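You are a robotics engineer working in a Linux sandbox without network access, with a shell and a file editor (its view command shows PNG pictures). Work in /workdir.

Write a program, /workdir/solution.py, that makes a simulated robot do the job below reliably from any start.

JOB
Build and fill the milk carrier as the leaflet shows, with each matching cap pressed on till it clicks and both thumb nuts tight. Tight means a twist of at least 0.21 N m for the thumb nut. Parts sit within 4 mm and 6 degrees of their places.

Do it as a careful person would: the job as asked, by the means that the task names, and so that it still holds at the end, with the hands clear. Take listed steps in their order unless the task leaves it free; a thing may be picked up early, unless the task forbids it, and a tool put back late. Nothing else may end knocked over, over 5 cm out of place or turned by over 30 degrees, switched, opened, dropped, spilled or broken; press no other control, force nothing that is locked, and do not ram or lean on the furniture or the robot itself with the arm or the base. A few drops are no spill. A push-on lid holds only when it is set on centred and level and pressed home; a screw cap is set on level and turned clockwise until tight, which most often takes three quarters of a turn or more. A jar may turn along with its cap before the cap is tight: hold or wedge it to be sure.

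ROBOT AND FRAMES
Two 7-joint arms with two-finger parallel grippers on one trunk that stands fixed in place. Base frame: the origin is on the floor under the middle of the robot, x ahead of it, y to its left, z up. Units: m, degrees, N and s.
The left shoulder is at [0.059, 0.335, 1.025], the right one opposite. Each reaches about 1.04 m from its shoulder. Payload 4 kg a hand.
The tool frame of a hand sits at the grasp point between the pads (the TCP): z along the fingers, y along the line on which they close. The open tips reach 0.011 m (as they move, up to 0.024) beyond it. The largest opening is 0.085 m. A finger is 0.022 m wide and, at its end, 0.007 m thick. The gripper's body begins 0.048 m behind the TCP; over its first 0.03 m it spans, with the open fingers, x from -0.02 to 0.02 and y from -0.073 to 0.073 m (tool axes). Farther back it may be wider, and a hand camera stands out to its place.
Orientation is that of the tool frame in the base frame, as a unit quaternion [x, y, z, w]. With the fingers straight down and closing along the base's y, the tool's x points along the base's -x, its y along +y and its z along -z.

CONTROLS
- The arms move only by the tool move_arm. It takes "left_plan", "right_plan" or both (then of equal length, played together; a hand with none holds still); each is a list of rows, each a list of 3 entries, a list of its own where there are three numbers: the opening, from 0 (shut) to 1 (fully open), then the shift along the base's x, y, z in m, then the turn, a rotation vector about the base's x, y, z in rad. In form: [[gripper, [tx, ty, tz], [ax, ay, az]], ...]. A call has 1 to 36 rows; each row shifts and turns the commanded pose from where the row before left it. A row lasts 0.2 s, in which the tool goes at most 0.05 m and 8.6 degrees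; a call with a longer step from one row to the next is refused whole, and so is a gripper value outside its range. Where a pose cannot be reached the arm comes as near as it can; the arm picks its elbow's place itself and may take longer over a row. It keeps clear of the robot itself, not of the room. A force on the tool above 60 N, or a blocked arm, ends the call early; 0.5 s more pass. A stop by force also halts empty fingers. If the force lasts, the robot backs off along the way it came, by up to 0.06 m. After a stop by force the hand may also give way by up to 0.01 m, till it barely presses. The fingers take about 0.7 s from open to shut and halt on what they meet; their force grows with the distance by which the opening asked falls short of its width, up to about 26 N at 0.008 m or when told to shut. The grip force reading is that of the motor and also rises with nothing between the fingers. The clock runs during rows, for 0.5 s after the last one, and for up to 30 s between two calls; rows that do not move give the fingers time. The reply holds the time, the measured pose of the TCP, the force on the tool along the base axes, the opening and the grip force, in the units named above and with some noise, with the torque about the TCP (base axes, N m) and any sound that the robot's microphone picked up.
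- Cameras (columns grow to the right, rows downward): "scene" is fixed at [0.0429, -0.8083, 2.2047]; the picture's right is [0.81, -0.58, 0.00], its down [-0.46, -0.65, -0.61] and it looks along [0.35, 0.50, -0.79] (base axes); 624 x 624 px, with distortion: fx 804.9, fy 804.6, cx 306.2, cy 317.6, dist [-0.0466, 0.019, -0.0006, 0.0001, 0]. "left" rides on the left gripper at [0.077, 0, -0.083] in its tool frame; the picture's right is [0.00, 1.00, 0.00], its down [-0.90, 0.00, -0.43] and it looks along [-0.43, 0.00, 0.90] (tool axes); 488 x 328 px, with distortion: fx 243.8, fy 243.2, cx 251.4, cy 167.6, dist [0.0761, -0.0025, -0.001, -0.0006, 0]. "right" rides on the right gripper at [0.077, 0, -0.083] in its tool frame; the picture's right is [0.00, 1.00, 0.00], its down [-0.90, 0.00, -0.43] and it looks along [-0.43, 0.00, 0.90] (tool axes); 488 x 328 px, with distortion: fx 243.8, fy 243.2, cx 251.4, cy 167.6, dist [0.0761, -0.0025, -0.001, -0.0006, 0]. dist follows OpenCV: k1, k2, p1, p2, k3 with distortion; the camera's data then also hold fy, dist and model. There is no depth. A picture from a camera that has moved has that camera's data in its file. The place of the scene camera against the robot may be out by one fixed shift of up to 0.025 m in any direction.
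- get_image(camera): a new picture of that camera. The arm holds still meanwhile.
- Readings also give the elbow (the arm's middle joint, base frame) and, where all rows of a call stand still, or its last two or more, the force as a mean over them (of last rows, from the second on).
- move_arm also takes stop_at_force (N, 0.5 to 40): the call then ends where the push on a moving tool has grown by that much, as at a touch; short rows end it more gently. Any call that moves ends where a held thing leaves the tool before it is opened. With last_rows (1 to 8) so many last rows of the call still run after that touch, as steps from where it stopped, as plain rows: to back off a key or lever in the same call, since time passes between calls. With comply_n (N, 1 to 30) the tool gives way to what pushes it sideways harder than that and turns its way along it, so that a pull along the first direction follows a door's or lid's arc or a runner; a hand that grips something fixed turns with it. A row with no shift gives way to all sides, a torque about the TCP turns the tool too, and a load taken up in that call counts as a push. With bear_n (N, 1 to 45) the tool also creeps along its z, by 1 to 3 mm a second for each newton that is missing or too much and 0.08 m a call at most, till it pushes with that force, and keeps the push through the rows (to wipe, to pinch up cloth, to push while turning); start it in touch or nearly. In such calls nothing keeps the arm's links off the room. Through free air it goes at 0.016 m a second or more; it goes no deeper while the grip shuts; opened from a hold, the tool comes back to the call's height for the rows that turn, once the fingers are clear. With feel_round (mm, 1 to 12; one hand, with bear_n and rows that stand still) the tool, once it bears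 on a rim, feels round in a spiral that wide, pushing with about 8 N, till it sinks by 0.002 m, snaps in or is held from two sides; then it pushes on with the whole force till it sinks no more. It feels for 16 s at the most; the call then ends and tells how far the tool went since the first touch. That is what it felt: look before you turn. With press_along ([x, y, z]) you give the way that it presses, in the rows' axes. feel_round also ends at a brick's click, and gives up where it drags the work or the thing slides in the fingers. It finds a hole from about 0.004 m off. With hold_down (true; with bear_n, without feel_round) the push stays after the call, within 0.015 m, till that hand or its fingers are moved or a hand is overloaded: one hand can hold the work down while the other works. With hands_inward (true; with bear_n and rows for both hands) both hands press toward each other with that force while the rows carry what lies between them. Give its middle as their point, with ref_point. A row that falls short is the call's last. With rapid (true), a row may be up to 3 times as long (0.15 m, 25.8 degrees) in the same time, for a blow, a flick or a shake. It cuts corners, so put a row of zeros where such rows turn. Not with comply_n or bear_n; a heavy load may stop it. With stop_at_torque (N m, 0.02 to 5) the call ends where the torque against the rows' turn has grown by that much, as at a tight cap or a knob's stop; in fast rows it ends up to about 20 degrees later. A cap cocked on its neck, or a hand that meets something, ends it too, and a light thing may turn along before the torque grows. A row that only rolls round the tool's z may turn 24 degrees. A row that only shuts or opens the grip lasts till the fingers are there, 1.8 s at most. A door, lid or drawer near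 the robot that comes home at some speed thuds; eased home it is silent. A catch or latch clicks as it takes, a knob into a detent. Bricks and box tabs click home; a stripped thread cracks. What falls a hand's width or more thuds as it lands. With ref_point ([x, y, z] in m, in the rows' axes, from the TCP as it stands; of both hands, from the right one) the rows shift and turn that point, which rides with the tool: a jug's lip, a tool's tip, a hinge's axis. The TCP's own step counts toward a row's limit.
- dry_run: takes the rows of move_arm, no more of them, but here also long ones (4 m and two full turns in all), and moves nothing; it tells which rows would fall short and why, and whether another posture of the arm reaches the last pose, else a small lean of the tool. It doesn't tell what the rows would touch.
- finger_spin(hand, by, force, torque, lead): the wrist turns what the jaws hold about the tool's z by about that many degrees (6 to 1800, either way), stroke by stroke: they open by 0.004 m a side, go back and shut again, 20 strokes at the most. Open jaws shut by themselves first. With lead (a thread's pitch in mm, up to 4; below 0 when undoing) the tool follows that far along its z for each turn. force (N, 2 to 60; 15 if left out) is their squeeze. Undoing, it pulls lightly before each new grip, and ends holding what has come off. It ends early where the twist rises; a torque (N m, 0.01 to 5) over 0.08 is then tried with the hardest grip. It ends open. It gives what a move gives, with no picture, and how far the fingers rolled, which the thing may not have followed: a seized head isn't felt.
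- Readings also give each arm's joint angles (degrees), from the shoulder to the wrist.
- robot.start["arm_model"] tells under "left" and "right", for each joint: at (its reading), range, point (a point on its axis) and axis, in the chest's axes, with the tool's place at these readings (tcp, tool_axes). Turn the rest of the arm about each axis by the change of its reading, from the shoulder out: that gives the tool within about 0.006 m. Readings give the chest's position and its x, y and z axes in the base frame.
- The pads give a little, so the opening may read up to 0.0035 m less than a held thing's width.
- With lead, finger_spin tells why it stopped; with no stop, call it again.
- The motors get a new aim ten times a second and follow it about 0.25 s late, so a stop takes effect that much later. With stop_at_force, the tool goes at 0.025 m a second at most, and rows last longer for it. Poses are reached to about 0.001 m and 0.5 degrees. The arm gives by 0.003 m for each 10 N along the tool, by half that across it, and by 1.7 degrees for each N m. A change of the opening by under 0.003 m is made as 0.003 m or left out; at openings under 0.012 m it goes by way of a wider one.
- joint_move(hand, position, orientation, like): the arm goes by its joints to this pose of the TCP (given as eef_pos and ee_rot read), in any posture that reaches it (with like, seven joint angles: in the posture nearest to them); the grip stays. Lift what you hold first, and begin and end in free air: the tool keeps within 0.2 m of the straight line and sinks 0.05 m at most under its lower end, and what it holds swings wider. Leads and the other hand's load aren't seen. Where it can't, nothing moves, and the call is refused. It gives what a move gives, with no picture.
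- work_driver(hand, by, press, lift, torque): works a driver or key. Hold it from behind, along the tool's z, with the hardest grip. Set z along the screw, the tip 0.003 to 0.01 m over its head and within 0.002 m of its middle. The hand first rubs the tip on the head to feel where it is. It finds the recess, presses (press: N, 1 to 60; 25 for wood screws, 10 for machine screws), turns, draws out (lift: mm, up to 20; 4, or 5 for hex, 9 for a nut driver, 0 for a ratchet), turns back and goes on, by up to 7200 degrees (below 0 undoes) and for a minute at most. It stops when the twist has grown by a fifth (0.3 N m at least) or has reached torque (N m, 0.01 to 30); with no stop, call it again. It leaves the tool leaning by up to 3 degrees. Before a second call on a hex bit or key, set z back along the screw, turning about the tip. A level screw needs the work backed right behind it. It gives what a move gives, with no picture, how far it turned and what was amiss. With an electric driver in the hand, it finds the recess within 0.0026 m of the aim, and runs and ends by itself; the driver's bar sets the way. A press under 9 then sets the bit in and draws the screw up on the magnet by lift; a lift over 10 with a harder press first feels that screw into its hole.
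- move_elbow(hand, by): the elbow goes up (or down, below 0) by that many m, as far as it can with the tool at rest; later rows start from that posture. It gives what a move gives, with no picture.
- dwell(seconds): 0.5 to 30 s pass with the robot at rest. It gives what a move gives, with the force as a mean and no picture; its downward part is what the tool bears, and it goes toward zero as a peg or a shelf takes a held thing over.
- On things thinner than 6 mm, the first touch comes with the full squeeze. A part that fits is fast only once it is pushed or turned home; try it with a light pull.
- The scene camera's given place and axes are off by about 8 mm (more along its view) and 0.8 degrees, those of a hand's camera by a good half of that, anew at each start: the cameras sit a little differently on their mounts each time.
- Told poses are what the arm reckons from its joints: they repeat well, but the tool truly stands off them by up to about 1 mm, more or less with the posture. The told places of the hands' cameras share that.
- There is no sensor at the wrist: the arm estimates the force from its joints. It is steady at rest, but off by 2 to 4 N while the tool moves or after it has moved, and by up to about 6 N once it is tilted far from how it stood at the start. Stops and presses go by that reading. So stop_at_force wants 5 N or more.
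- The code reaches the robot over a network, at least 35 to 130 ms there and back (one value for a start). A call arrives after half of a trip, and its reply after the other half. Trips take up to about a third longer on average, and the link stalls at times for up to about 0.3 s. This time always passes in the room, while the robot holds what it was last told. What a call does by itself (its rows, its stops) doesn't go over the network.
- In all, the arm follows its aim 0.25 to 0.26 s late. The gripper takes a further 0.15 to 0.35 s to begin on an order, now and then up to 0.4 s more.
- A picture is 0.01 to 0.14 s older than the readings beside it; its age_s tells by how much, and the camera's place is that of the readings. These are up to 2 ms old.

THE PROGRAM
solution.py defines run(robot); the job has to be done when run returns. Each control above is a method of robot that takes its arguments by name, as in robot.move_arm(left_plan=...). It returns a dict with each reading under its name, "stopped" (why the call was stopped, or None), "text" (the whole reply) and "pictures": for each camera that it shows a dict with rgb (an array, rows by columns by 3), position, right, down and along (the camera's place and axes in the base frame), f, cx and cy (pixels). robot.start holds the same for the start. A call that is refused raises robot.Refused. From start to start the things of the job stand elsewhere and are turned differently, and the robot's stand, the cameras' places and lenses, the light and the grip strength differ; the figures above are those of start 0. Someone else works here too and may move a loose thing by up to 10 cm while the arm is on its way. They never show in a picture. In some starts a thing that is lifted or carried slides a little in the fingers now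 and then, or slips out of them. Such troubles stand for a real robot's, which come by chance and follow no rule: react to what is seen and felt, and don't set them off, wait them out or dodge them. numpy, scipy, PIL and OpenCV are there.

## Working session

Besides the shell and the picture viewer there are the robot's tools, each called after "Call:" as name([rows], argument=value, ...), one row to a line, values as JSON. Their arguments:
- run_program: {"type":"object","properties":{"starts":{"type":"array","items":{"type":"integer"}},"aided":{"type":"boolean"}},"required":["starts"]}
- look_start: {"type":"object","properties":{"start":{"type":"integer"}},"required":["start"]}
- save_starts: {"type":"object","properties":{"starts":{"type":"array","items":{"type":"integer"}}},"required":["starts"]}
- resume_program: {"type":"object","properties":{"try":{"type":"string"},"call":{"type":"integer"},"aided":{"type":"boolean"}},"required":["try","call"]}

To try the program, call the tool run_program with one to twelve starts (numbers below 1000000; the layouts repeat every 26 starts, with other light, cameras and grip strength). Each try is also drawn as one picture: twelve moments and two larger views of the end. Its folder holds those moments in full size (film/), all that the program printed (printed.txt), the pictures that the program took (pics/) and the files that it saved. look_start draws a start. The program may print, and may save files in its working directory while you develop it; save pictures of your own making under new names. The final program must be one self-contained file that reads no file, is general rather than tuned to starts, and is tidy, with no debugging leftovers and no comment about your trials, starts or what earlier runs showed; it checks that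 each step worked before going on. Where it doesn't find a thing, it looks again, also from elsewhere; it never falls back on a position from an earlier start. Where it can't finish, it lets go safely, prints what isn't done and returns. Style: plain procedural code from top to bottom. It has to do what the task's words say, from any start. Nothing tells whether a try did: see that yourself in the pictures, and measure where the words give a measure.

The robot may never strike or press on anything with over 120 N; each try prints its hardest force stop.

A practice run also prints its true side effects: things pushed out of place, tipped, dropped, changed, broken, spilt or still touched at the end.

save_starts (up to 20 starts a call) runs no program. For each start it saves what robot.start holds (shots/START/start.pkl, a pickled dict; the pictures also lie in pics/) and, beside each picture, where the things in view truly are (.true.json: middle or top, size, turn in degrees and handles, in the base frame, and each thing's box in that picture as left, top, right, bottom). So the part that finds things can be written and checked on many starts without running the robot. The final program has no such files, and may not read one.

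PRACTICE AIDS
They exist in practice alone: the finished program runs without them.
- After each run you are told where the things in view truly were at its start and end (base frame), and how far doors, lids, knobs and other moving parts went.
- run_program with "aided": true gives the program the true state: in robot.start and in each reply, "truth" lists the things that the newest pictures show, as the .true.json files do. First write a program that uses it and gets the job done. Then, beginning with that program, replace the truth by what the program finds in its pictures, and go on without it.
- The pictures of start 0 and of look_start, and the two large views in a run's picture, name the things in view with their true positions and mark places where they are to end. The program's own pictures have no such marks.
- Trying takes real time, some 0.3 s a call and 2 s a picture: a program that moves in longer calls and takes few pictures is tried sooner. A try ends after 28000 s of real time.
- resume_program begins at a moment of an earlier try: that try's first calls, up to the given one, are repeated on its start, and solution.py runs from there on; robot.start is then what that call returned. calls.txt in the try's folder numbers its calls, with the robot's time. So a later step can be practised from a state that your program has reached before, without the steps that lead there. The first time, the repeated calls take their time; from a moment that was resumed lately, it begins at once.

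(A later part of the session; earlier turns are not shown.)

Call:
run_program(starts=[0,1,2,3,4,5,8,9,10,13,15,21], aided=true)

```text
start 0: the program ran to its end; ended at 1488 s after 599 calls; force stops 0; side effects: carry side0 on the floor; picture: runs/040_start0/film.png
truly, at the start (base frame, m): carrier floor middle [0.697, 0.019, 0.844], turned -92.0 degrees; end board middle [0.756, 0.425, 0.835], turned -91.0 degrees; side board middle [0.753, 0.334, 0.78], turned -1.0 degrees; short divider middle [0.751, 0.228, 0.775], turned -91.0 degrees; freezer block middle [0.607, -0.35, 0.792], turned 117.0 degrees; end board middle [0.754, 0.377, 0.835], turned -91.0 degrees; side board middle [0.752, 0.3, 0.78], turned -1.0 degrees; short divider middle [0.75, 0.196, 0.775], turned -91.0 degrees; freezer block middle [0.765, -0.275, 0.792], turned -89.0 degrees; long divider middle [0.751, 0.264, 0.775], turned -1.0 degrees; handle bar middle [0.826, 0.037, 0.748], turned -89.0 degrees; plain milk bottle middle [0.693, -0.352, 0.81], turned 51.0 degrees; cacao milk bottle middle [0.706, -0.207, 0.81], turned 111.0 degrees; cacao milk bottle middle [0.617, -0.241, 0.81], turned 54.0 degrees; plain milk bottle middle [0.804, -0.158, 0.81], turned -90.0 degrees; thumb nut middle [0.549, -0.106, 0.748], turned -88.0 degrees
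truly, at the end (base frame, m): carrier floor middle [0.604, 0.024, 0.844], turned -86.0 degrees; end board middle [0.598, 0.112, 0.833], turned 94.0 degrees; side board middle [0.746, -0.828, 0.004], turned -58.0 degrees; short divider middle [0.751, 0.228, 0.775], turned -91.0 degrees; freezer block middle [0.607, -0.35, 0.792], turned 117.0 degrees; end board middle [0.611, -0.064, 0.833], turned -86.0 degrees; side board middle [0.673, 0.029, 0.792], turned -86.0 degrees; short divider middle [0.75, 0.196, 0.775], turned -91.0 degrees; freezer block middle [0.761, -0.274, 0.792], turned -88.0 degrees; long divider middle [0.605, 0.023, 0.787], turned -86.0 degrees; handle bar middle [0.795, 0.033, 0.748], turned -77.0 degrees; plain milk bottle middle [0.693, -0.352, 0.81], turned 51.0 degrees; cacao milk bottle middle [0.706, -0.207, 0.81], turned 111.0 degrees; cacao milk bottle middle [0.617, -0.241, 0.81], turned 54.0 degrees; plain milk bottle middle [0.804, -0.158, 0.81], turned -90.0 degrees; thumb nut middle [0.667, 0.499, 0.748], turned -59.0 degrees
DROP long divider 156 z 117
LF long divider 172 0.26 tilt45 z17
OK long divider 145
DROP side board 2 222 z 93
LF side board 2 236 0.29 tilt180 z19
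HO True 262
LF side board 2 289 0.34 tilt180 z0
HO True 325
HO True 356
OK side board 378
DROP side board 2 398 z 137
LF side board 2 413 0.34 tilt90 z-0
LF side board 2 423 0.35 tilt90 z-0
DRAG side board 2 428 [-61.0, -148.0]
LF side board 2 438 0.04 none
LF side board 2 468 0.04 none
LF side board 2 485 0.05 none
LF side board 2 506 0.10 tilt67 z13
LF side board 2 523 0.07 none
LF side board 2 563 0.07 none
LF side board 2 576 0.04 none
LF side board 2 586 0.15 tilt123 z-0
LF side board 2 598 0.07 none
TROUBLE 598 the side board was not found again
end [599]

start 1: the program ran to its end; ended at 1086 s after 411 calls; force stops 0; side effects: none; picture: runs/040_start1/film.png
truly, at the start (base frame, m): carrier floor middle [0.714, -0.01, 0.844], turned -94.0 degrees; end board middle [0.765, 0.395, 0.835], turned -95.0 degrees; side board middle [0.757, 0.304, 0.78], turned -5.0 degrees; short divider middle [0.749, 0.198, 0.775], turned -95.0 degrees; freezer block middle [0.537, 0.012, 0.792], turned -137.0 degrees; end board middle [0.761, 0.347, 0.835], turned -95.0 degrees; side board middle [0.755, 0.27, 0.78], turned -5.0 degrees; short divider middle [0.746, 0.167, 0.775], turned -95.0 degrees; freezer block middle [0.756, -0.21, 0.792], turned 126.0 degrees; long divider middle [0.752, 0.234, 0.775], turned -5.0 degrees; handle bar middle [0.861, -0.057, 0.748], turned -92.0 degrees; plain milk bottle middle [0.632, -0.219, 0.81], turned -82.0 degrees; cacao milk bottle middle [0.566, -0.312, 0.81], turned 36.0 degrees; cacao milk bottle middle [0.806, -0.325, 0.81], turned -79.0 degrees; plain milk bottle middle [0.644, -0.402, 0.81], turned -4.0 degrees; thumb nut middle [0.569, 0.09, 0.748], turned -23.0 degrees
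truly, at the end (base frame, m): carrier floor middle [0.603, 0.0, 0.844], turned -86.0 degrees; end board middle [0.789, 0.459, 0.758], turned 85.0 degrees; side board middle [0.757, 0.304, 0.78], turned -5.0 degrees; short divider middle [0.749, 0.198, 0.775], turned -95.0 degrees; end board middle [0.609, -0.088, 0.833], turned -86.0 degrees; side board middle [0.756, 0.275, 0.78], turned -5.0 degrees; short divider middle [0.746, 0.167, 0.775], turned -95.0 degrees; long divider middle [0.751, 0.23, 0.775], turned -5.0 degrees; handle bar middle [0.822, -0.05, 0.748], turned -110.0 degrees; plain milk bottle middle [0.632, -0.219, 0.81], turned -82.0 degrees; cacao milk bottle middle [0.566, -0.312, 0.81], turned 36.0 degrees; cacao milk bottle middle [0.806, -0.325, 0.81], turned -79.0 degrees; plain milk bottle middle [0.644, -0.402, 0.81], turned -4.0 degrees; thumb nut middle [0.76, -0.43, 0.748], turned -84.0 degrees; thumb nut middle [0.508, -0.399, 0.748], turned -177.0 degrees; green cap middle [0.598, 0.2, 0.748], turned 65.0 degrees
FA cap 4 59
DROP nut 2 85 z 25
LF nut 2 105 0.25 tilt0 z-0
DROP end board 1 152 z 117
LF end board 1 168 0.20 tilt33 z17
OK end board 124
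DROP end board 2 200 z 97
LF end board 2 214 0.22 tilt102 z0
LF end board 2 226 0.29 tilt102 z0
MISS 234
LF end board 2 250 0.24 tilt102 z0
MISS 258
LF end board 2 270 0.24 tilt102 z-0
MISS 278
LF end board 2 296 0.29 tilt102 z-0
MISS 304
LF end board 2 317 0.29 tilt102 z-0
MISS 325
LF end board 2 342 0.28 tilt102 z0
MISS 350
LF end board 2 364 0.29 tilt102 z-0
MISS 372
LF end board 2 385 0.29 tilt102 z0
MISS 393
LF end board 2 410 0.31 tilt102 z-0
TROUBLE 410 the end board could not be moved to a better place
end [411]

start 2: the program ran to its end; ended at 918 s after 376 calls; force stops 0; side effects: none; picture: runs/040_start2/film.png
truly, at the start (base frame, m): carrier floor middle [0.709, -0.08, 0.844], turned -89.0 degrees; end board middle [0.696, 0.335, 0.835], turned -88.0 degrees; side board middle [0.699, 0.244, 0.78], turned 2.0 degrees; short divider middle [0.703, 0.139, 0.775], turned -88.0 degrees; freezer block middle [0.574, -0.255, 0.792], turned 35.0 degrees; end board middle [0.698, 0.287, 0.835], turned -88.0 degrees; side board middle [0.701, 0.21, 0.78], turned 2.0 degrees; short divider middle [0.704, 0.107, 0.775], turned -88.0 degrees; freezer block middle [0.683, -0.357, 0.792], turned 18.0 degrees; long divider middle [0.702, 0.175, 0.775], turned 2.0 degrees; handle bar middle [0.882, -0.102, 0.748], turned -93.0 degrees; plain milk bottle middle [0.77, -0.306, 0.81], turned -171.0 degrees; cacao milk bottle middle [0.675, -0.448, 0.81], turned 50.0 degrees; cacao milk bottle middle [0.574, -0.391, 0.81], turned -102.0 degrees; plain milk bottle middle [0.559, -0.495, 0.81], turned 145.0 degrees; thumb nut middle [0.503, -0.208, 0.748], turned 30.0 degrees
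truly, at the end (base frame, m): carrier floor middle [0.6, -0.062, 0.844], turned -84.0 degrees; end board middle [0.609, -0.15, 0.833], turned -84.0 degrees; side board middle [0.769, 0.264, 0.78], turned 20.0 degrees; short divider middle [0.807, 0.164, 0.775], turned -70.0 degrees; freezer block middle [0.574, -0.255, 0.792], turned 35.0 degrees; end board middle [0.681, 0.133, 0.786], turned 49.0 degrees; side board middle [0.78, 0.232, 0.78], turned 20.0 degrees; short divider middle [0.821, 0.127, 0.775], turned -70.0 degrees; freezer block middle [0.683, -0.357, 0.792], turned 18.0 degrees; long divider middle [0.795, 0.195, 0.775], turned 20.0 degrees; handle bar middle [0.842, -0.093, 0.748], turned -111.0 degrees; plain milk bottle middle [0.77, -0.306, 0.81], turned -171.0 degrees; cacao milk bottle middle [0.675, -0.448, 0.81], turned 50.0 degrees; cacao milk bottle middle [0.574, -0.391, 0.81], turned -102.0 degrees; plain milk bottle middle [0.559, -0.495, 0.81], turned 145.0 degrees; thumb nut middle [0.624, -0.319, 0.748], turned -1.0 degrees
DROP end board 2 99 z 169
LF end board 2 114 0.25 tilt0 z18
OK end board 108
DROP end board 1 140 z 98
LF end board 1 158 0.27 tilt103 z0
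LF end board 1 176 0.33 tilt103 z-0
MISS 184
LF end board 1 200 0.34 tilt103 z-0
MISS 235
MISS 243
LF end board 1 266 0.33 tilt103 z0
HO False 266
FA end board 1 271
LF end board 1 284 0.32 tilt103 z-0
MISS 305
MISS 311
DROP end board 1 317 z 141
LF end board 1 334 0.04 none
LF end board 1 363 0.08 tilt123 z-0
TROUBLE 375 the right arm was held up: fell short
end [376]

start 3: the program ran to its end; ended at 949 s after 358 calls; force stops 0; side effects: carry end0 on the floor; picture: runs/040_start3/film.png
truly, at the start (base frame, m): carrier floor middle [0.718, -0.091, 0.844], turned -86.0 degrees; end board middle [0.705, 0.333, 0.835], turned -102.0 degrees; side board middle [0.687, 0.244, 0.78], turned -12.0 degrees; short divider middle [0.665, 0.14, 0.775], turned -102.0 degrees; freezer block middle [0.679, -0.439, 0.792], turned 2.0 degrees; end board middle [0.695, 0.286, 0.835], turned -102.0 degrees; side board middle [0.68, 0.211, 0.78], turned -12.0 degrees; short divider middle [0.659, 0.109, 0.775], turned -102.0 degrees; freezer block middle [0.517, -0.092, 0.792], turned -112.0 degrees; long divider middle [0.672, 0.176, 0.775], turned -12.0 degrees; handle bar middle [0.854, -0.038, 0.748], turned -97.0 degrees; plain milk bottle middle [0.627, -0.284, 0.81], turned 5.0 degrees; cacao milk bottle middle [0.77, -0.391, 0.81], turned -37.0 degrees; cacao milk bottle middle [0.582, -0.395, 0.81], turned 68.0 degrees; plain milk bottle middle [0.521, -0.486, 0.81], turned -41.0 degrees; thumb nut middle [0.582, -0.119, 0.748], turned 149.0 degrees
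truly, at the end (base frame, m): carrier floor middle [0.603, -0.069, 0.844], turned -86.0 degrees; end board middle [-0.444, 0.01, 0.008], turned -124.0 degrees; side board middle [0.686, 0.239, 0.78], turned -12.0 degrees; short divider middle [0.665, 0.14, 0.775], turned -102.0 degrees; freezer block middle [0.679, -0.439, 0.792], turned 2.0 degrees; end board middle [0.609, -0.157, 0.833], turned -87.0 degrees; side board middle [0.68, 0.21, 0.78], turned -12.0 degrees; short divider middle [0.659, 0.109, 0.775], turned -102.0 degrees; freezer block middle [0.683, -0.341, 0.792], turned -60.0 degrees; long divider middle [0.672, 0.172, 0.775], turned -12.0 degrees; handle bar middle [0.825, -0.031, 0.748], turned -110.0 degrees; plain milk bottle middle [0.627, -0.284, 0.81], turned 5.0 degrees; cacao milk bottle middle [0.77, -0.391, 0.81], turned -37.0 degrees; cacao milk bottle middle [0.582, -0.395, 0.81], turned 68.0 degrees; plain milk bottle middle [0.521, -0.486, 0.81], turned -41.0 degrees; thumb nut middle [0.622, -0.481, 0.748], turned 103.0 degrees
DROP end board 1 117 z 118
LF end board 1 134 0.17 tilt33 z18
OK end board 132
DROP end board 2 177 z 119
LF end board 2 196 0.06 none
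LF end board 2 224 0.09 tilt100 z71
LF end board 2 238 0.07 none
LF end board 2 255 0.08 tilt75 z18
LF end board 2 268 0.06 none
LF end board 2 292 0.07 none
LF end board 2 323 0.04 none
LF end board 2 334 0.09 tilt77 z11
LF end board 2 347 0.06 none
LF end board 2 357 0.06 none
TROUBLE 357 the end board was not found again
end [358]

start 4: the program ran to its end; ended at 1886 s after 719 calls; force stops 0; side effects: carry side0 is still touched; picture: runs/040_start4/film.png
truly, at the start (base frame, m): carrier floor middle [0.703, -0.03, 0.844], turned -90.0 degrees; end board middle [0.712, 0.362, 0.835], turned -90.0 degrees; side board middle [0.712, 0.271, 0.78], turned 0.0 degrees; short divider middle [0.712, 0.165, 0.775], turned -90.0 degrees; freezer block middle [0.876, -0.352, 0.792], turned 8.0 degrees; end board middle [0.712, 0.314, 0.835], turned -90.0 degrees; side board middle [0.712, 0.237, 0.78], turned 0.0 degrees; short divider middle [0.712, 0.133, 0.775], turned -90.0 degrees; freezer block middle [0.548, -0.04, 0.792], turned 99.0 degrees; long divider middle [0.712, 0.201, 0.775], turned 0.0 degrees; handle bar middle [0.848, -0.032, 0.748], turned -85.0 degrees; plain milk bottle middle [0.71, -0.242, 0.81], turned 12.0 degrees; cacao milk bottle middle [0.532, -0.351, 0.81], turned -94.0 degrees; cacao milk bottle middle [0.735, -0.329, 0.81], turned 101.0 degrees; plain milk bottle middle [0.857, -0.214, 0.81], turned -87.0 degrees; thumb nut middle [0.621, -0.232, 0.748], turned -72.0 degrees
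truly, at the end (base frame, m): carrier floor middle [0.604, -0.038, 0.844], turned -86.0 degrees; end board middle [0.611, -0.126, 0.833], turned -86.0 degrees; side board middle [0.797, -0.006, 0.831], turned 62.0 degrees; short divider middle [0.702, 0.202, 0.775], turned -90.0 degrees; freezer block middle [0.876, -0.352, 0.792], turned 8.0 degrees; end board middle [0.598, 0.05, 0.833], turned 94.0 degrees; side board middle [0.69, 0.24, 0.763], turned -1.0 degrees; short divider middle [0.702, 0.162, 0.775], turned -90.0 degrees; freezer block middle [0.644, -0.41, 0.792], turned 60.0 degrees; long divider middle [0.605, -0.039, 0.787], turned -86.0 degrees; handle bar middle [0.847, -0.033, 0.748], turned -88.0 degrees; plain milk bottle middle [0.71, -0.242, 0.81], turned 12.0 degrees; cacao milk bottle middle [0.532, -0.351, 0.81], turned -94.0 degrees; plain milk bottle middle [0.857, -0.214, 0.81], turned -87.0 degrees; thumb nut middle [0.621, -0.232, 0.748], turned -72.0 degrees; thumb nut middle [0.664, 0.469, 0.748], turned 175.0 degrees
DROP long divider 151 z 92
LF long divider 167 0.21 tilt6 z18
OK long divider 135
DROP side board 2 212 z 217
LF side board 2 230 0.41 tilt36 z14
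LF side board 2 245 0.41 tilt30 z10
DRAG side board 2 250 [0.0, 160.0]
LF side board 2 270 0.44 tilt38 z14
LF side board 2 280 0.35 tilt35 z16
FA nut 1 282
MISS 291
LF side board 2 302 0.32 tilt27 z10
MISS 309
LF side board 2 323 0.18 tilt8 z17
MISS 331
LF side board 2 342 0.36 tilt90 z17
HO True 369
HO True 391
LF side board 2 412 0.27 tilt10 z0
LF side board 2 441 0.25 tilt10 z0
LF side board 2 472 0.27 tilt10 z0
LF side board 2 500 0.27 tilt10 z0
LF side board 2 530 0.27 tilt10 z-0
LF side board 2 554 0.27 tilt10 z-0
LF side board 2 581 0.42 tilt90 z-0
DRAG side board 2 590 [-42.0, -42.0]
LF side board 2 600 0.47 tilt90 z-0
DRAG side board 2 604 [-21.0, -21.0]
LF side board 2 614 0.36 tilt94 z-0
DRAG side board 2 622 [-21.0, -21.0]
LF side board 2 636 0.39 tilt99 z0
DRAG side board 2 640 [30.0, 0.0]
LF side board 2 653 0.35 tilt100 z-0
DRAG side board 2 657 [-30.0, 0.0]
LF side board 2 670 0.40 tilt99 z-0
DRAG side board 2 677 [30.0, 0.0]
LF side board 2 687 0.37 tilt90 z0
HO True 709
TROUBLE 718 the right arm was held up: fell short
end [719]

start 5: the program ran to its end; ended at 1318 s after 548 calls; force stops 0; side effects: none; picture: runs/040_start5/film.png
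truly, at the start (base frame, m): carrier floor middle [0.697, 0.037, 0.844], turned -95.0 degrees; end board middle [0.75, 0.464, 0.835], turned -89.0 degrees; side board middle [0.752, 0.373, 0.78], turned 1.0 degrees; short divider middle [0.754, 0.267, 0.775], turned -89.0 degrees; freezer block middle [0.547, -0.143, 0.792], turned -133.0 degrees; end board middle [0.751, 0.416, 0.835], turned -89.0 degrees; side board middle [0.753, 0.339, 0.78], turned 1.0 degrees; short divider middle [0.755, 0.235, 0.775], turned -89.0 degrees; freezer block middle [0.793, -0.359, 0.792], turned 179.0 degrees; long divider middle [0.753, 0.303, 0.775], turned 1.0 degrees; handle bar middle [0.863, -0.011, 0.748], turned -90.0 degrees; plain milk bottle middle [0.564, -0.256, 0.81], turned 41.0 degrees; cacao milk bottle middle [0.68, -0.275, 0.81], turned 78.0 degrees; cacao milk bottle middle [0.887, -0.25, 0.81], turned -128.0 degrees; plain milk bottle middle [0.581, -0.344, 0.81], turned -75.0 degrees; thumb nut middle [0.707, -0.174, 0.748], turned -141.0 degrees
truly, at the end (base frame, m): carrier floor middle [0.603, 0.058, 0.844], turned -86.0 degrees; end board middle [0.597, 0.146, 0.833], turned 94.0 degrees; side board middle [0.672, 0.063, 0.792], turned -86.0 degrees; short divider middle [0.603, 0.075, 0.787], turned -86.0 degrees; freezer block middle [0.547, -0.143, 0.792], turned -133.0 degrees; end board middle [0.61, -0.03, 0.833], turned -86.0 degrees; side board middle [0.535, 0.052, 0.792], turned -86.0 degrees; short divider middle [0.605, 0.04, 0.787], turned -86.0 degrees; freezer block middle [0.793, -0.359, 0.792], turned 179.0 degrees; long divider middle [0.604, 0.058, 0.787], turned -86.0 degrees; handle bar middle [0.808, -0.017, 0.748],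 turned -78.0 degrees; plain milk bottle middle [0.564, -0.256, 0.81], turned 41.0 degrees; cacao milk bottle middle [0.68, -0.275, 0.81], turned 78.0 degrees; cacao milk bottle middle [0.887, -0.25, 0.81], turned -128.0 degrees; plain milk bottle middle [0.581, -0.344, 0.81], turned -75.0 degrees; thumb nut middle [0.707, -0.174, 0.748], turned -141.0 degrees
FA bar 1 93
DROP end board 1 103 z 115
LF end board 1 120 0.17 tilt23 z18
OK end board 112
DROP end board 2 146 z 71
LF end board 2 160 0.18 tilt102 z0
LF end board 2 173 0.30 tilt102 z-0
HO True 196
HO True 210
LF end board 2 230 0.31 tilt0 z0
OK end board 298
DRAG long divider 263 [-0.0, 10.0]
FA long divider 277
LF long divider 287 0.22 tilt0 z5
DRAG side board 1 313 [0.0, -12.0]
FA side board 1 327
LF side board 1 339 0.25 tilt170 z5
DRAG side board 1 343 [-60.0, 0.0]
LF side board 1 359 0.20 tilt10 z5
DRAG side board 1 364 [-160.0, 0.0]
LF side board 1 379 0.18 tilt0 z5
LF side board 1 392 0.29 tilt0 z5
FA cap 3 411
FA side board 2 417
LF side board 2 431 0.28 tilt10 z4
FA short divider 1 476
LF short divider 1 486 0.30 tilt0 z5
FA short divider 2 515
LF short divider 2 527 0.30 tilt0 z5
end [548]

start 8: the program ran to its end; ended at 612 s after 275 calls; force stops 0; side effects: none; picture: runs/040_start8/film.png
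truly, at the start (base frame, m): carrier floor middle [0.405, -0.589, 0.844], turned -135.0 degrees; end board middle [0.706, -0.318, 0.835], turned -137.0 degrees; side board middle [0.639, -0.38, 0.78], turned -47.0 degrees; short divider middle [0.561, -0.451, 0.775], turned -137.0 degrees; freezer block middle [0.111, -0.663, 0.792], turned -4.0 degrees; end board middle [0.671, -0.351, 0.835], turned -137.0 degrees; side board middle [0.614, -0.403, 0.78], turned -47.0 degrees; short divider middle [0.537, -0.473, 0.775], turned -137.0 degrees; freezer block middle [0.193, -0.558, 0.792], turned 149.0 degrees; long divider middle [0.587, -0.427, 0.775], turned -47.0 degrees; handle bar middle [0.426, -0.784, 0.748], turned 44.0 degrees; plain milk bottle middle [0.072, -0.873, 0.81], turned -10.0 degrees; cacao milk bottle middle [0.038, -0.745, 0.81], turned -135.0 degrees; cacao milk bottle middle [0.27, -0.758, 0.81], turned -137.0 degrees; plain milk bottle middle [0.272, -0.932, 0.81], turned 118.0 degrees; thumb nut middle [0.358, -0.413, 0.748], turned -123.0 degrees
truly, at the end (base frame, m): carrier floor middle [0.405, -0.589, 0.844], turned -135.0 degrees; end board middle [0.343, -0.651, 0.833], turned -135.0 degrees; side board middle [0.643, -0.376, 0.78], turned -47.0 degrees; short divider middle [0.561, -0.451, 0.775], turned -137.0 degrees; freezer block middle [0.111, -0.663, 0.792], turned -4.0 degrees; end board middle [0.669, -0.647, 0.817], turned -49.0 degrees; side board middle [0.611, -0.405, 0.78], turned -47.0 degrees; short divider middle [0.537, -0.473, 0.775], turned -137.0 degrees; freezer block middle [0.193, -0.558, 0.792], turned 149.0 degrees; long divider middle [0.587, -0.427, 0.775], turned -47.0 degrees; handle bar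 middle [0.44, -0.71, 0.748], turned -135.0 degrees; plain milk bottle middle [0.072, -0.873, 0.81], turned -10.0 degrees; cacao milk bottle middle [0.038, -0.745, 0.81], turned -135.0 degrees; cacao milk bottle middle [0.279, -0.744, 0.81], turned -138.0 degrees; plain milk bottle middle [0.272, -0.932, 0.81], turned 118.0 degrees; thumb nut middle [0.358, -0.413, 0.748], turned -123.0 degrees
DROP end board 1 37 z 118
LF end board 1 59 0.18 tilt23 z18
LF end board 1 81 0.28 tilt0 z-0
OK end board 194
DROP end board 1 111 z 98
LF end board 1 131 0.20 tilt36 z0
FA bar 1 181
TROUBLE 274 the bar could not be moved to a better place
end [275]

start 9: the program ran to its end; ended at 1233 s after 468 calls; force stops 0; side effects: none; picture: runs/040_start9/film.png
truly, at the start (base frame, m): carrier floor middle [0.689, -0.012, 0.844], turned -77.0 degrees; end board middle [0.708, 0.43, 0.835], turned -90.0 degrees; side board middle [0.708, 0.339, 0.78], turned 0.0 degrees; short divider middle [0.708, 0.233, 0.775], turned -90.0 degrees; freezer block middle [0.527, -0.09, 0.792], turned -75.0 degrees; end board middle [0.708, 0.382, 0.835], turned -90.0 degrees; side board middle [0.708, 0.305, 0.78], turned 0.0 degrees; short divider middle [0.708, 0.201, 0.775], turned -90.0 degrees; freezer block middle [0.584, -0.264, 0.792], turned 82.0 degrees; long divider middle [0.708, 0.269, 0.775], turned 0.0 degrees; handle bar middle [0.851, 0.051, 0.748], turned -83.0 degrees; plain milk bottle middle [0.797, -0.215, 0.81], turned -93.0 degrees; cacao milk bottle middle [0.681, -0.239, 0.81], turned 47.0 degrees; cacao milk bottle middle [0.928, -0.277, 0.81], turned 41.0 degrees; plain milk bottle middle [0.572, -0.349, 0.81], turned -156.0 degrees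; thumb nut middle [0.563, 0.179, 0.748], turned 105.0 degrees
truly, at the end (base frame, m): carrier floor middle [0.604, 0.029, 0.844], turned -86.0 degrees; end board middle [0.598, 0.117, 0.833], turned 93.0 degrees; side board middle [0.673, 0.032, 0.792], turned -86.0 degrees; short divider middle [0.697, 0.159, 0.761], turned -90.0 degrees; freezer block middle [0.765, -0.339, 0.792], turned -150.0 degrees; end board middle [0.61, -0.059, 0.833], turned -86.0 degrees; side board middle [0.535, 0.024, 0.792], turned -86.0 degrees; short divider middle [0.708, 0.205, 0.775], turned -90.0 degrees; freezer block middle [0.584, -0.264, 0.792], turned 82.0 degrees; long divider middle [0.604, 0.029, 0.787], turned 94.0 degrees; handle bar middle [0.826, 0.029, 0.748], turned -69.0 degrees; plain milk bottle middle [0.797, -0.215, 0.81], turned -93.0 degrees; cacao milk bottle middle [0.681, -0.239, 0.81], turned 47.0 degrees; cacao milk bottle middle [0.928, -0.277, 0.81], turned 41.0 degrees; plain milk bottle middle [0.572, -0.349, 0.81], turned -156.0 degrees; thumb nut middle [0.563, 0.179, 0.748], turned 105.0 degrees
DROP long divider 150 z 70
LF long divider 164 0.27 tilt0 z18
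OK long divider 140
DROP side board 2 212 z 137
LF side board 2 228 0.34 tilt0 z4
OK side board 95
DROP side board 1 258 z 82
LF side board 1 273 0.34 tilt0 z18
OK side board 94
DROP short divider 2 306 z 125
LF short divider 2 322 0.37 tilt90 z17
LF short divider 2 334 0.38 tilt90 z17
DRAG short divider 2 338 [-30.0, 0.0]
LF short divider 2 349 0.35 tilt90 z17
DRAG short divider 2 353 [30.0, 0.0]
LF short divider 2 366 0.40 tilt90 z17
DRAG short divider 2 370 [-30.0, 0.0]
LF short divider 2 382 0.39 tilt90 z17
DRAG short divider 2 388 [30.0, 0.0]
LF short divider 2 400 0.47 tilt90 z17
DRAG short divider 2 405 [-60.0, 0.0]
LF short divider 2 418 0.40 tilt90 z17
DRAG short divider 2 424 [30.0, 0.0]
LF short divider 2 434 0.46 tilt90 z17
DRAG short divider 2 438 [-30.0, 0.0]
LF short divider 2 451 0.40 tilt90 z17
DRAG short divider 2 457 [30.0, 0.0]
LF short divider 2 467 0.45 tilt90 z17
TROUBLE 467 the short divider could not be moved to a better place
end [468]

start 10: the program ran to its end; ended at 692 s after 270 calls; force stops 0; side effects: none; picture: runs/040_start10/film.png
truly, at the start (base frame, m): carrier floor middle [0.703, -0.08, 0.844], turned -90.0 degrees; end board middle [0.724, 0.322, 0.835], turned -86.0 degrees; side board middle [0.731, 0.232, 0.78], turned 4.0 degrees; short divider middle [0.738, 0.126, 0.775], turned -86.0 degrees; freezer block middle [0.568, -0.452, 0.792], turned -65.0 degrees; end board middle [0.728, 0.275, 0.835], turned -86.0 degrees; side board middle [0.733, 0.198, 0.78], turned 4.0 degrees; short divider middle [0.74, 0.094, 0.775], turned -86.0 degrees; freezer block middle [0.814, -0.356, 0.792], turned 105.0 degrees; long divider middle [0.736, 0.162, 0.775], turned 4.0 degrees; handle bar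 middle [0.861, -0.109, 0.748], turned -91.0 degrees; plain milk bottle middle [0.617, -0.377, 0.81], turned -25.0 degrees; cacao milk bottle middle [0.784, -0.281, 0.81], turned 129.0 degrees; cacao milk bottle middle [0.586, -0.268, 0.81], turned -81.0 degrees; plain milk bottle middle [0.708, -0.404, 0.81], turned -80.0 degrees; thumb nut middle [0.517, 0.243, 0.748], turned 69.0 degrees
truly, at the end (base frame, m): carrier floor middle [0.603, -0.083, 0.844], turned -86.0 degrees; end board middle [0.581, 0.182, 0.829], turned 0.0 degrees; side board middle [0.73, 0.231, 0.78], turned 4.0 degrees; short divider middle [0.738, 0.125, 0.775], turned -86.0 degrees; freezer block middle [0.568, -0.452, 0.792], turned -65.0 degrees; end board middle [0.727, 0.274, 0.835], turned -86.0 degrees; side board middle [0.733, 0.197, 0.78], turned 4.0 degrees; short divider middle [0.741, 0.094, 0.775], turned -86.0 degrees; freezer block middle [0.814, -0.356, 0.792], turned 105.0 degrees; long divider middle [0.736, 0.161, 0.775], turned 4.0 degrees; handle bar middle [0.819, -0.102, 0.748], turned -107.0 degrees; plain milk bottle middle [0.617, -0.377, 0.81], turned -25.0 degrees; cacao milk bottle middle [0.784, -0.281, 0.81], turned 129.0 degrees; cacao milk bottle middle [0.586, -0.268, 0.81], turned -81.0 degrees; plain milk bottle middle [0.708, -0.404, 0.81], turned -80.0 degrees; thumb nut middle [0.517, 0.243, 0.748], turned 69.0 degrees
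DROP end board 2 109 z 186
LF end board 2 127 0.32 tilt97 z9
LF end board 2 139 0.27 tilt96 z11
DRAG end board 2 144 [-42.0, 42.0]
LF end board 2 164 0.09 tilt90 z15
LF end board 2 177 0.07 none
LF end board 2 208 0.16 tilt102 z-0
MISS 216
LF end board 2 229 0.14 tilt96 z9
HO True 246
TROUBLE 269 the right arm was held up: fell short
end [270]

start 13: the program ran to its end; ended at 1117 s after 501 calls; force stops 0; side effects: none; picture: runs/040_start13/film.png
truly, at the start (base frame, m): carrier floor middle [0.71, -0.079, 0.844], turned -90.0 degrees; end board middle [0.756, 0.333, 0.835], turned -99.0 degrees; side board middle [0.742, 0.243, 0.78], turned -9.0 degrees; short divider middle [0.725, 0.138, 0.775], turned -99.0 degrees; freezer block middle [0.758, -0.266, 0.792], turned -150.0 degrees; end board middle [0.749, 0.285, 0.835], turned -99.0 degrees; side board middle [0.737, 0.21, 0.78], turned -9.0 degrees; short divider middle [0.72, 0.107, 0.775], turned -99.0 degrees; freezer block middle [0.634, -0.35, 0.792], turned 71.0 degrees; long divider middle [0.731, 0.174, 0.775], turned -9.0 degrees; handle bar middle [0.866, -0.07, 0.748], turned -90.0 degrees; plain milk bottle middle [0.604, -0.477, 0.81], turned -147.0 degrees; cacao milk bottle middle [0.588, -0.273, 0.81], turned -157.0 degrees; cacao milk bottle middle [0.725, -0.4, 0.81], turned -62.0 degrees; plain milk bottle middle [0.828, -0.275, 0.81], turned 176.0 degrees; thumb nut middle [0.566, 0.18, 0.748], turned 102.0 degrees
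truly, at the end (base frame, m): carrier floor middle [0.609, -0.072, 0.844], turned -84.0 degrees; end board middle [0.6, 0.016, 0.833], turned 96.0 degrees; side board middle [0.677, -0.063, 0.792], turned -84.0 degrees; short divider middle [0.726, 0.14, 0.775], turned -99.0 degrees; freezer block middle [0.758, -0.266, 0.792], turned -150.0 degrees; end board middle [0.619, -0.159, 0.833], turned -83.0 degrees; side board middle [0.541, -0.078, 0.792], turned -84.0 degrees; short divider middle [0.537, 0.108, 0.743], turned 126.0 degrees; freezer block middle [0.634, -0.35, 0.792], turned 71.0 degrees; long divider middle [0.609, -0.07, 0.787], turned -84.0 degrees; handle bar middle [0.828, -0.064, 0.748], turned -107.0 degrees; plain milk bottle middle [0.604, -0.477, 0.81], turned -147.0 degrees; cacao milk bottle middle [0.588, -0.273, 0.81], turned -157.0 degrees; cacao milk bottle middle [0.725, -0.4, 0.81], turned -62.0 degrees; plain milk bottle middle [0.828, -0.275, 0.81], turned 176.0 degrees; thumb nut middle [0.566, 0.18, 0.748], turned 102.0 degrees
FA cap 1 43
DROP long divider 184 z 123
LF long divider 200 0.30 tilt39 z-0
OK long divider 148
DROP side board 1 251 z 96
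LF side board 1 268 0.37 tilt35 z17
OK side board 192
DROP side board 1 336 z 84
LF side board 1 352 0.31 tilt0 z0
OK side board 107
DRAG short divider 1 376 [-1.0, -9.0]
DRAG short divider 2 392 [0.0, 9.0]
DROP short divider 1 412 z 152
LF short divider 1 429 0.41 tilt63 z0
DRAG short divider 1 436 [-90.0, 0.0]
LF short divider 1 454 0.43 tilt90 z-0
MISS 462
LF short divider 1 477 0.33 tilt90 z0
DRAG short divider 1 486 [-21.0, 21.0]
TROUBLE 500 the right arm was held up: fell short
end [501]

start 15: the program ran to its end; ended at 904 s after 337 calls; force stops 0; side effects: none; picture: runs/040_start15/film.png
truly, at the start (base frame, m): carrier floor middle [0.624, 0.441, 0.844], turned -45.0 degrees; end board middle [0.356, 0.735, 0.835], turned -44.0 degrees; side board middle [0.421, 0.672, 0.78], turned 46.0 degrees; short divider middle [0.497, 0.598, 0.775], turned -44.0 degrees; freezer block middle [0.578, 0.31, 0.792], turned -149.0 degrees; end board middle [0.39, 0.702, 0.835], turned -44.0 degrees; side board middle [0.445, 0.648, 0.78], turned 46.0 degrees; short divider middle [0.519, 0.575, 0.775], turned -44.0 degrees; freezer block middle [0.666, 0.151, 0.792], turned -158.0 degrees; long divider middle [0.471, 0.623, 0.775], turned 46.0 degrees; handle bar middle [0.698, 0.601, 0.748], turned -49.0 degrees; plain milk bottle middle [0.743, 0.2, 0.81], turned 163.0 degrees; cacao milk bottle middle [0.937, 0.211, 0.81], turned -48.0 degrees; cacao milk bottle middle [0.782, 0.067, 0.81], turned -141.0 degrees; plain milk bottle middle [0.873, 0.394, 0.81], turned -179.0 degrees; thumb nut middle [0.692, 0.274, 0.748], turned -35.0 degrees
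truly, at the end (base frame, m): carrier floor middle [0.624, 0.441, 0.844], turned -45.0 degrees; end board middle [0.205, 0.651, 0.757], turned -139.0 degrees; side board middle [0.421, 0.671, 0.78], turned 46.0 degrees; short divider middle [0.497, 0.597, 0.775], turned -44.0 degrees; freezer block middle [0.578, 0.31, 0.792], turned -149.0 degrees; end board middle [0.69, 0.374, 0.833], turned 135.0 degrees; side board middle [0.449, 0.644, 0.78], turned 46.0 degrees; short divider middle [0.519, 0.575, 0.775], turned -44.0 degrees; freezer block middle [0.666, 0.151, 0.792], turned -158.0 degrees; long divider middle [0.471, 0.623, 0.775], turned 46.0 degrees; handle bar middle [0.698, 0.601, 0.748], turned -49.0 degrees; plain milk bottle middle [0.743, 0.2, 0.81], turned 163.0 degrees; cacao milk bottle middle [0.866, 0.257, 0.81], turned -33.0 degrees; cacao milk bottle middle [0.782, 0.067, 0.81], turned -141.0 degrees; plain milk bottle middle [0.873, 0.394, 0.81], turned -179.0 degrees; thumb nut middle [0.692, 0.274, 0.748], turned -35.0 degrees
DROP end board 1 49 z 118
LF end board 1 67 0.17 tilt25 z18
OK end board 122
DROP end board 2 99 z 123
LF end board 2 118 0.30 tilt90 z0
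LF end board 2 131 0.28 tilt90 z-0
DRAG end board 2 142 [-55.0, -23.0]
LF end board 2 157 0.31 tilt90 z0
MISS 165
LF end board 2 182 0.30 tilt90 z0
MISS 190
LF end board 2 208 0.30 tilt90 z-0
MISS 216
LF end board 2 234 0.30 tilt90 z-0
MISS 242
LF end board 2 268 0.29 tilt90 z-0
MISS 276
LF end board 2 293 0.29 tilt90 z0
MISS 301
LF end board 2 314 0.30 tilt90 z-0
MISS 322
LF end board 2 336 0.30 tilt90 z-0
TROUBLE 336 the end board could not be moved to a better place
end [337]

start 21: the program ran to its end; ended at 595 s after 252 calls; force stops 1, the hardest at 60 N; side effects: carry cap0 on the floor; picture: runs/040_start21/film.png
truly, at the start (base frame, m): carrier floor middle [0.72, 0.1, 0.844], turned -91.0 degrees; end board middle [0.738, 0.528, 0.835], turned -92.0 degrees; side board middle [0.735, 0.438, 0.78], turned -2.0 degrees; short divider middle [0.731, 0.332, 0.775], turned -92.0 degrees; freezer block middle [0.826, -0.262, 0.792], turned -64.0 degrees; end board middle [0.736, 0.481, 0.835], turned -92.0 degrees; side board middle [0.734, 0.404, 0.78], turned -2.0 degrees; short divider middle [0.73, 0.3, 0.775], turned -92.0 degrees; freezer block middle [0.561, 0.197, 0.792], turned 89.0 degrees; long divider middle [0.733, 0.368, 0.775], turned -2.0 degrees; handle bar middle [0.849, 0.113, 0.748], turned -97.0 degrees; plain milk bottle middle [0.573, -0.105, 0.81], turned -75.0 degrees; cacao milk bottle middle [0.721, -0.085, 0.81], turned 94.0 degrees; cacao milk bottle middle [0.73, -0.18, 0.81], turned -50.0 degrees; plain milk bottle middle [0.567, -0.195, 0.81], turned -60.0 degrees; thumb nut middle [0.56, 0.111, 0.748], turned 56.0 degrees
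truly, at the end (base frame, m): carrier floor middle [0.604, 0.128, 0.844], turned -86.0 degrees; end board middle [0.557, 0.488, 0.758], turned -29.0 degrees; side board middle [0.735, 0.432, 0.78], turned -2.0 degrees; short divider middle [0.731, 0.331, 0.775], turned -92.0 degrees; freezer block middle [0.826, -0.262, 0.792], turned -64.0 degrees; end board middle [0.611, 0.04, 0.833], turned -86.0 degrees; side board middle [0.733, 0.398, 0.78], turned -2.0 degrees; short divider middle [0.73, 0.299, 0.775], turned -92.0 degrees; freezer block middle [0.663, -0.26, 0.792], turned 60.0 degrees; long divider middle [0.732, 0.367, 0.775], turned -2.0 degrees; handle bar middle [0.798, 0.107, 0.748], turned -78.0 degrees; plain milk bottle middle [0.573, -0.105, 0.81], turned -75.0 degrees; cacao milk bottle middle [0.721, -0.085, 0.81], turned 94.0 degrees; cacao milk bottle middle [0.73, -0.18, 0.81], turned -50.0 degrees; plain milk bottle middle [0.567, -0.195, 0.81], turned -60.0 degrees; thumb nut middle [0.743, -0.28, 0.748], turned -55.0 degrees
DROP end board 1 115 z 101
LF end board 1 130 0.26 tilt0 z18
OK end board 112
DROP end board 2 163 z 118
LF end board 2 177 0.13 tilt97 z-0
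LF end board 2 187 0.23 tilt98 z-0
FA end board 2 191
LF end board 2 202 0.22 tilt98 z0
MISS 210
LF end board 2 223 0.22 tilt98 z-0
TROUBLE 251 the left arm was held up: stopped in row 3 (left hand): the arm was bl
end [252]
```

```bash
cd /workdir; ls; wc -l src/*.py; ls runs | tail -30; cat dev/lg.sh
```

```text
bak
dev
pics
runs
shots
solution.py
src
start0
   357 src/a_base.py
   238 src/b_models.py
   331 src/c_vision.py
   275 src/c_wvision2.py
   324 src/d_plan.py
   372 src/e_look.py
   500 src/f_handle.py
   267 src/g_build.py
  2664 total
038_start172
038_start174
038_start175
038_start176
038_start177
038_start178
039_start163
039_start176
039_start177
039_start179
039_start180
039_start181
039_start182
039_start183
039_start184
039_start185
039_start186
039_start187
040_start0
040_start1
040_start10
040_start13
040_start15
040_start2
040_start21
040_start3
040_start4
040_start5
040_start8
040_start9
#!/bin/bash
# lg.sh RUN FROM TO [all]: compact log between calls
f=/workdir/runs/$1/log.txt
awk -v a=$2 -v b=$3 '{n=$1; gsub(/[^0-9]/,"",n); if ($0 ~ /^ *\[[0-9]+ t/) cur=n+0} cur>=a && cur<=b' $f | { if [ -z "$4" ]; then grep -v "^   \[" ; else cat; fi; } | sed 's/move_arm //; s/stop_at_force/saf/; s/hardest press of base, trunk or arm so far/HP/; s/ez1.*wall ...../ /; s/(.* hand): the force.*//; s/sig \[[^]]*\] //; s/, /,/g; s/-0\.0\b/0/g; s/\.0\b//g' | cut -c1-170
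```

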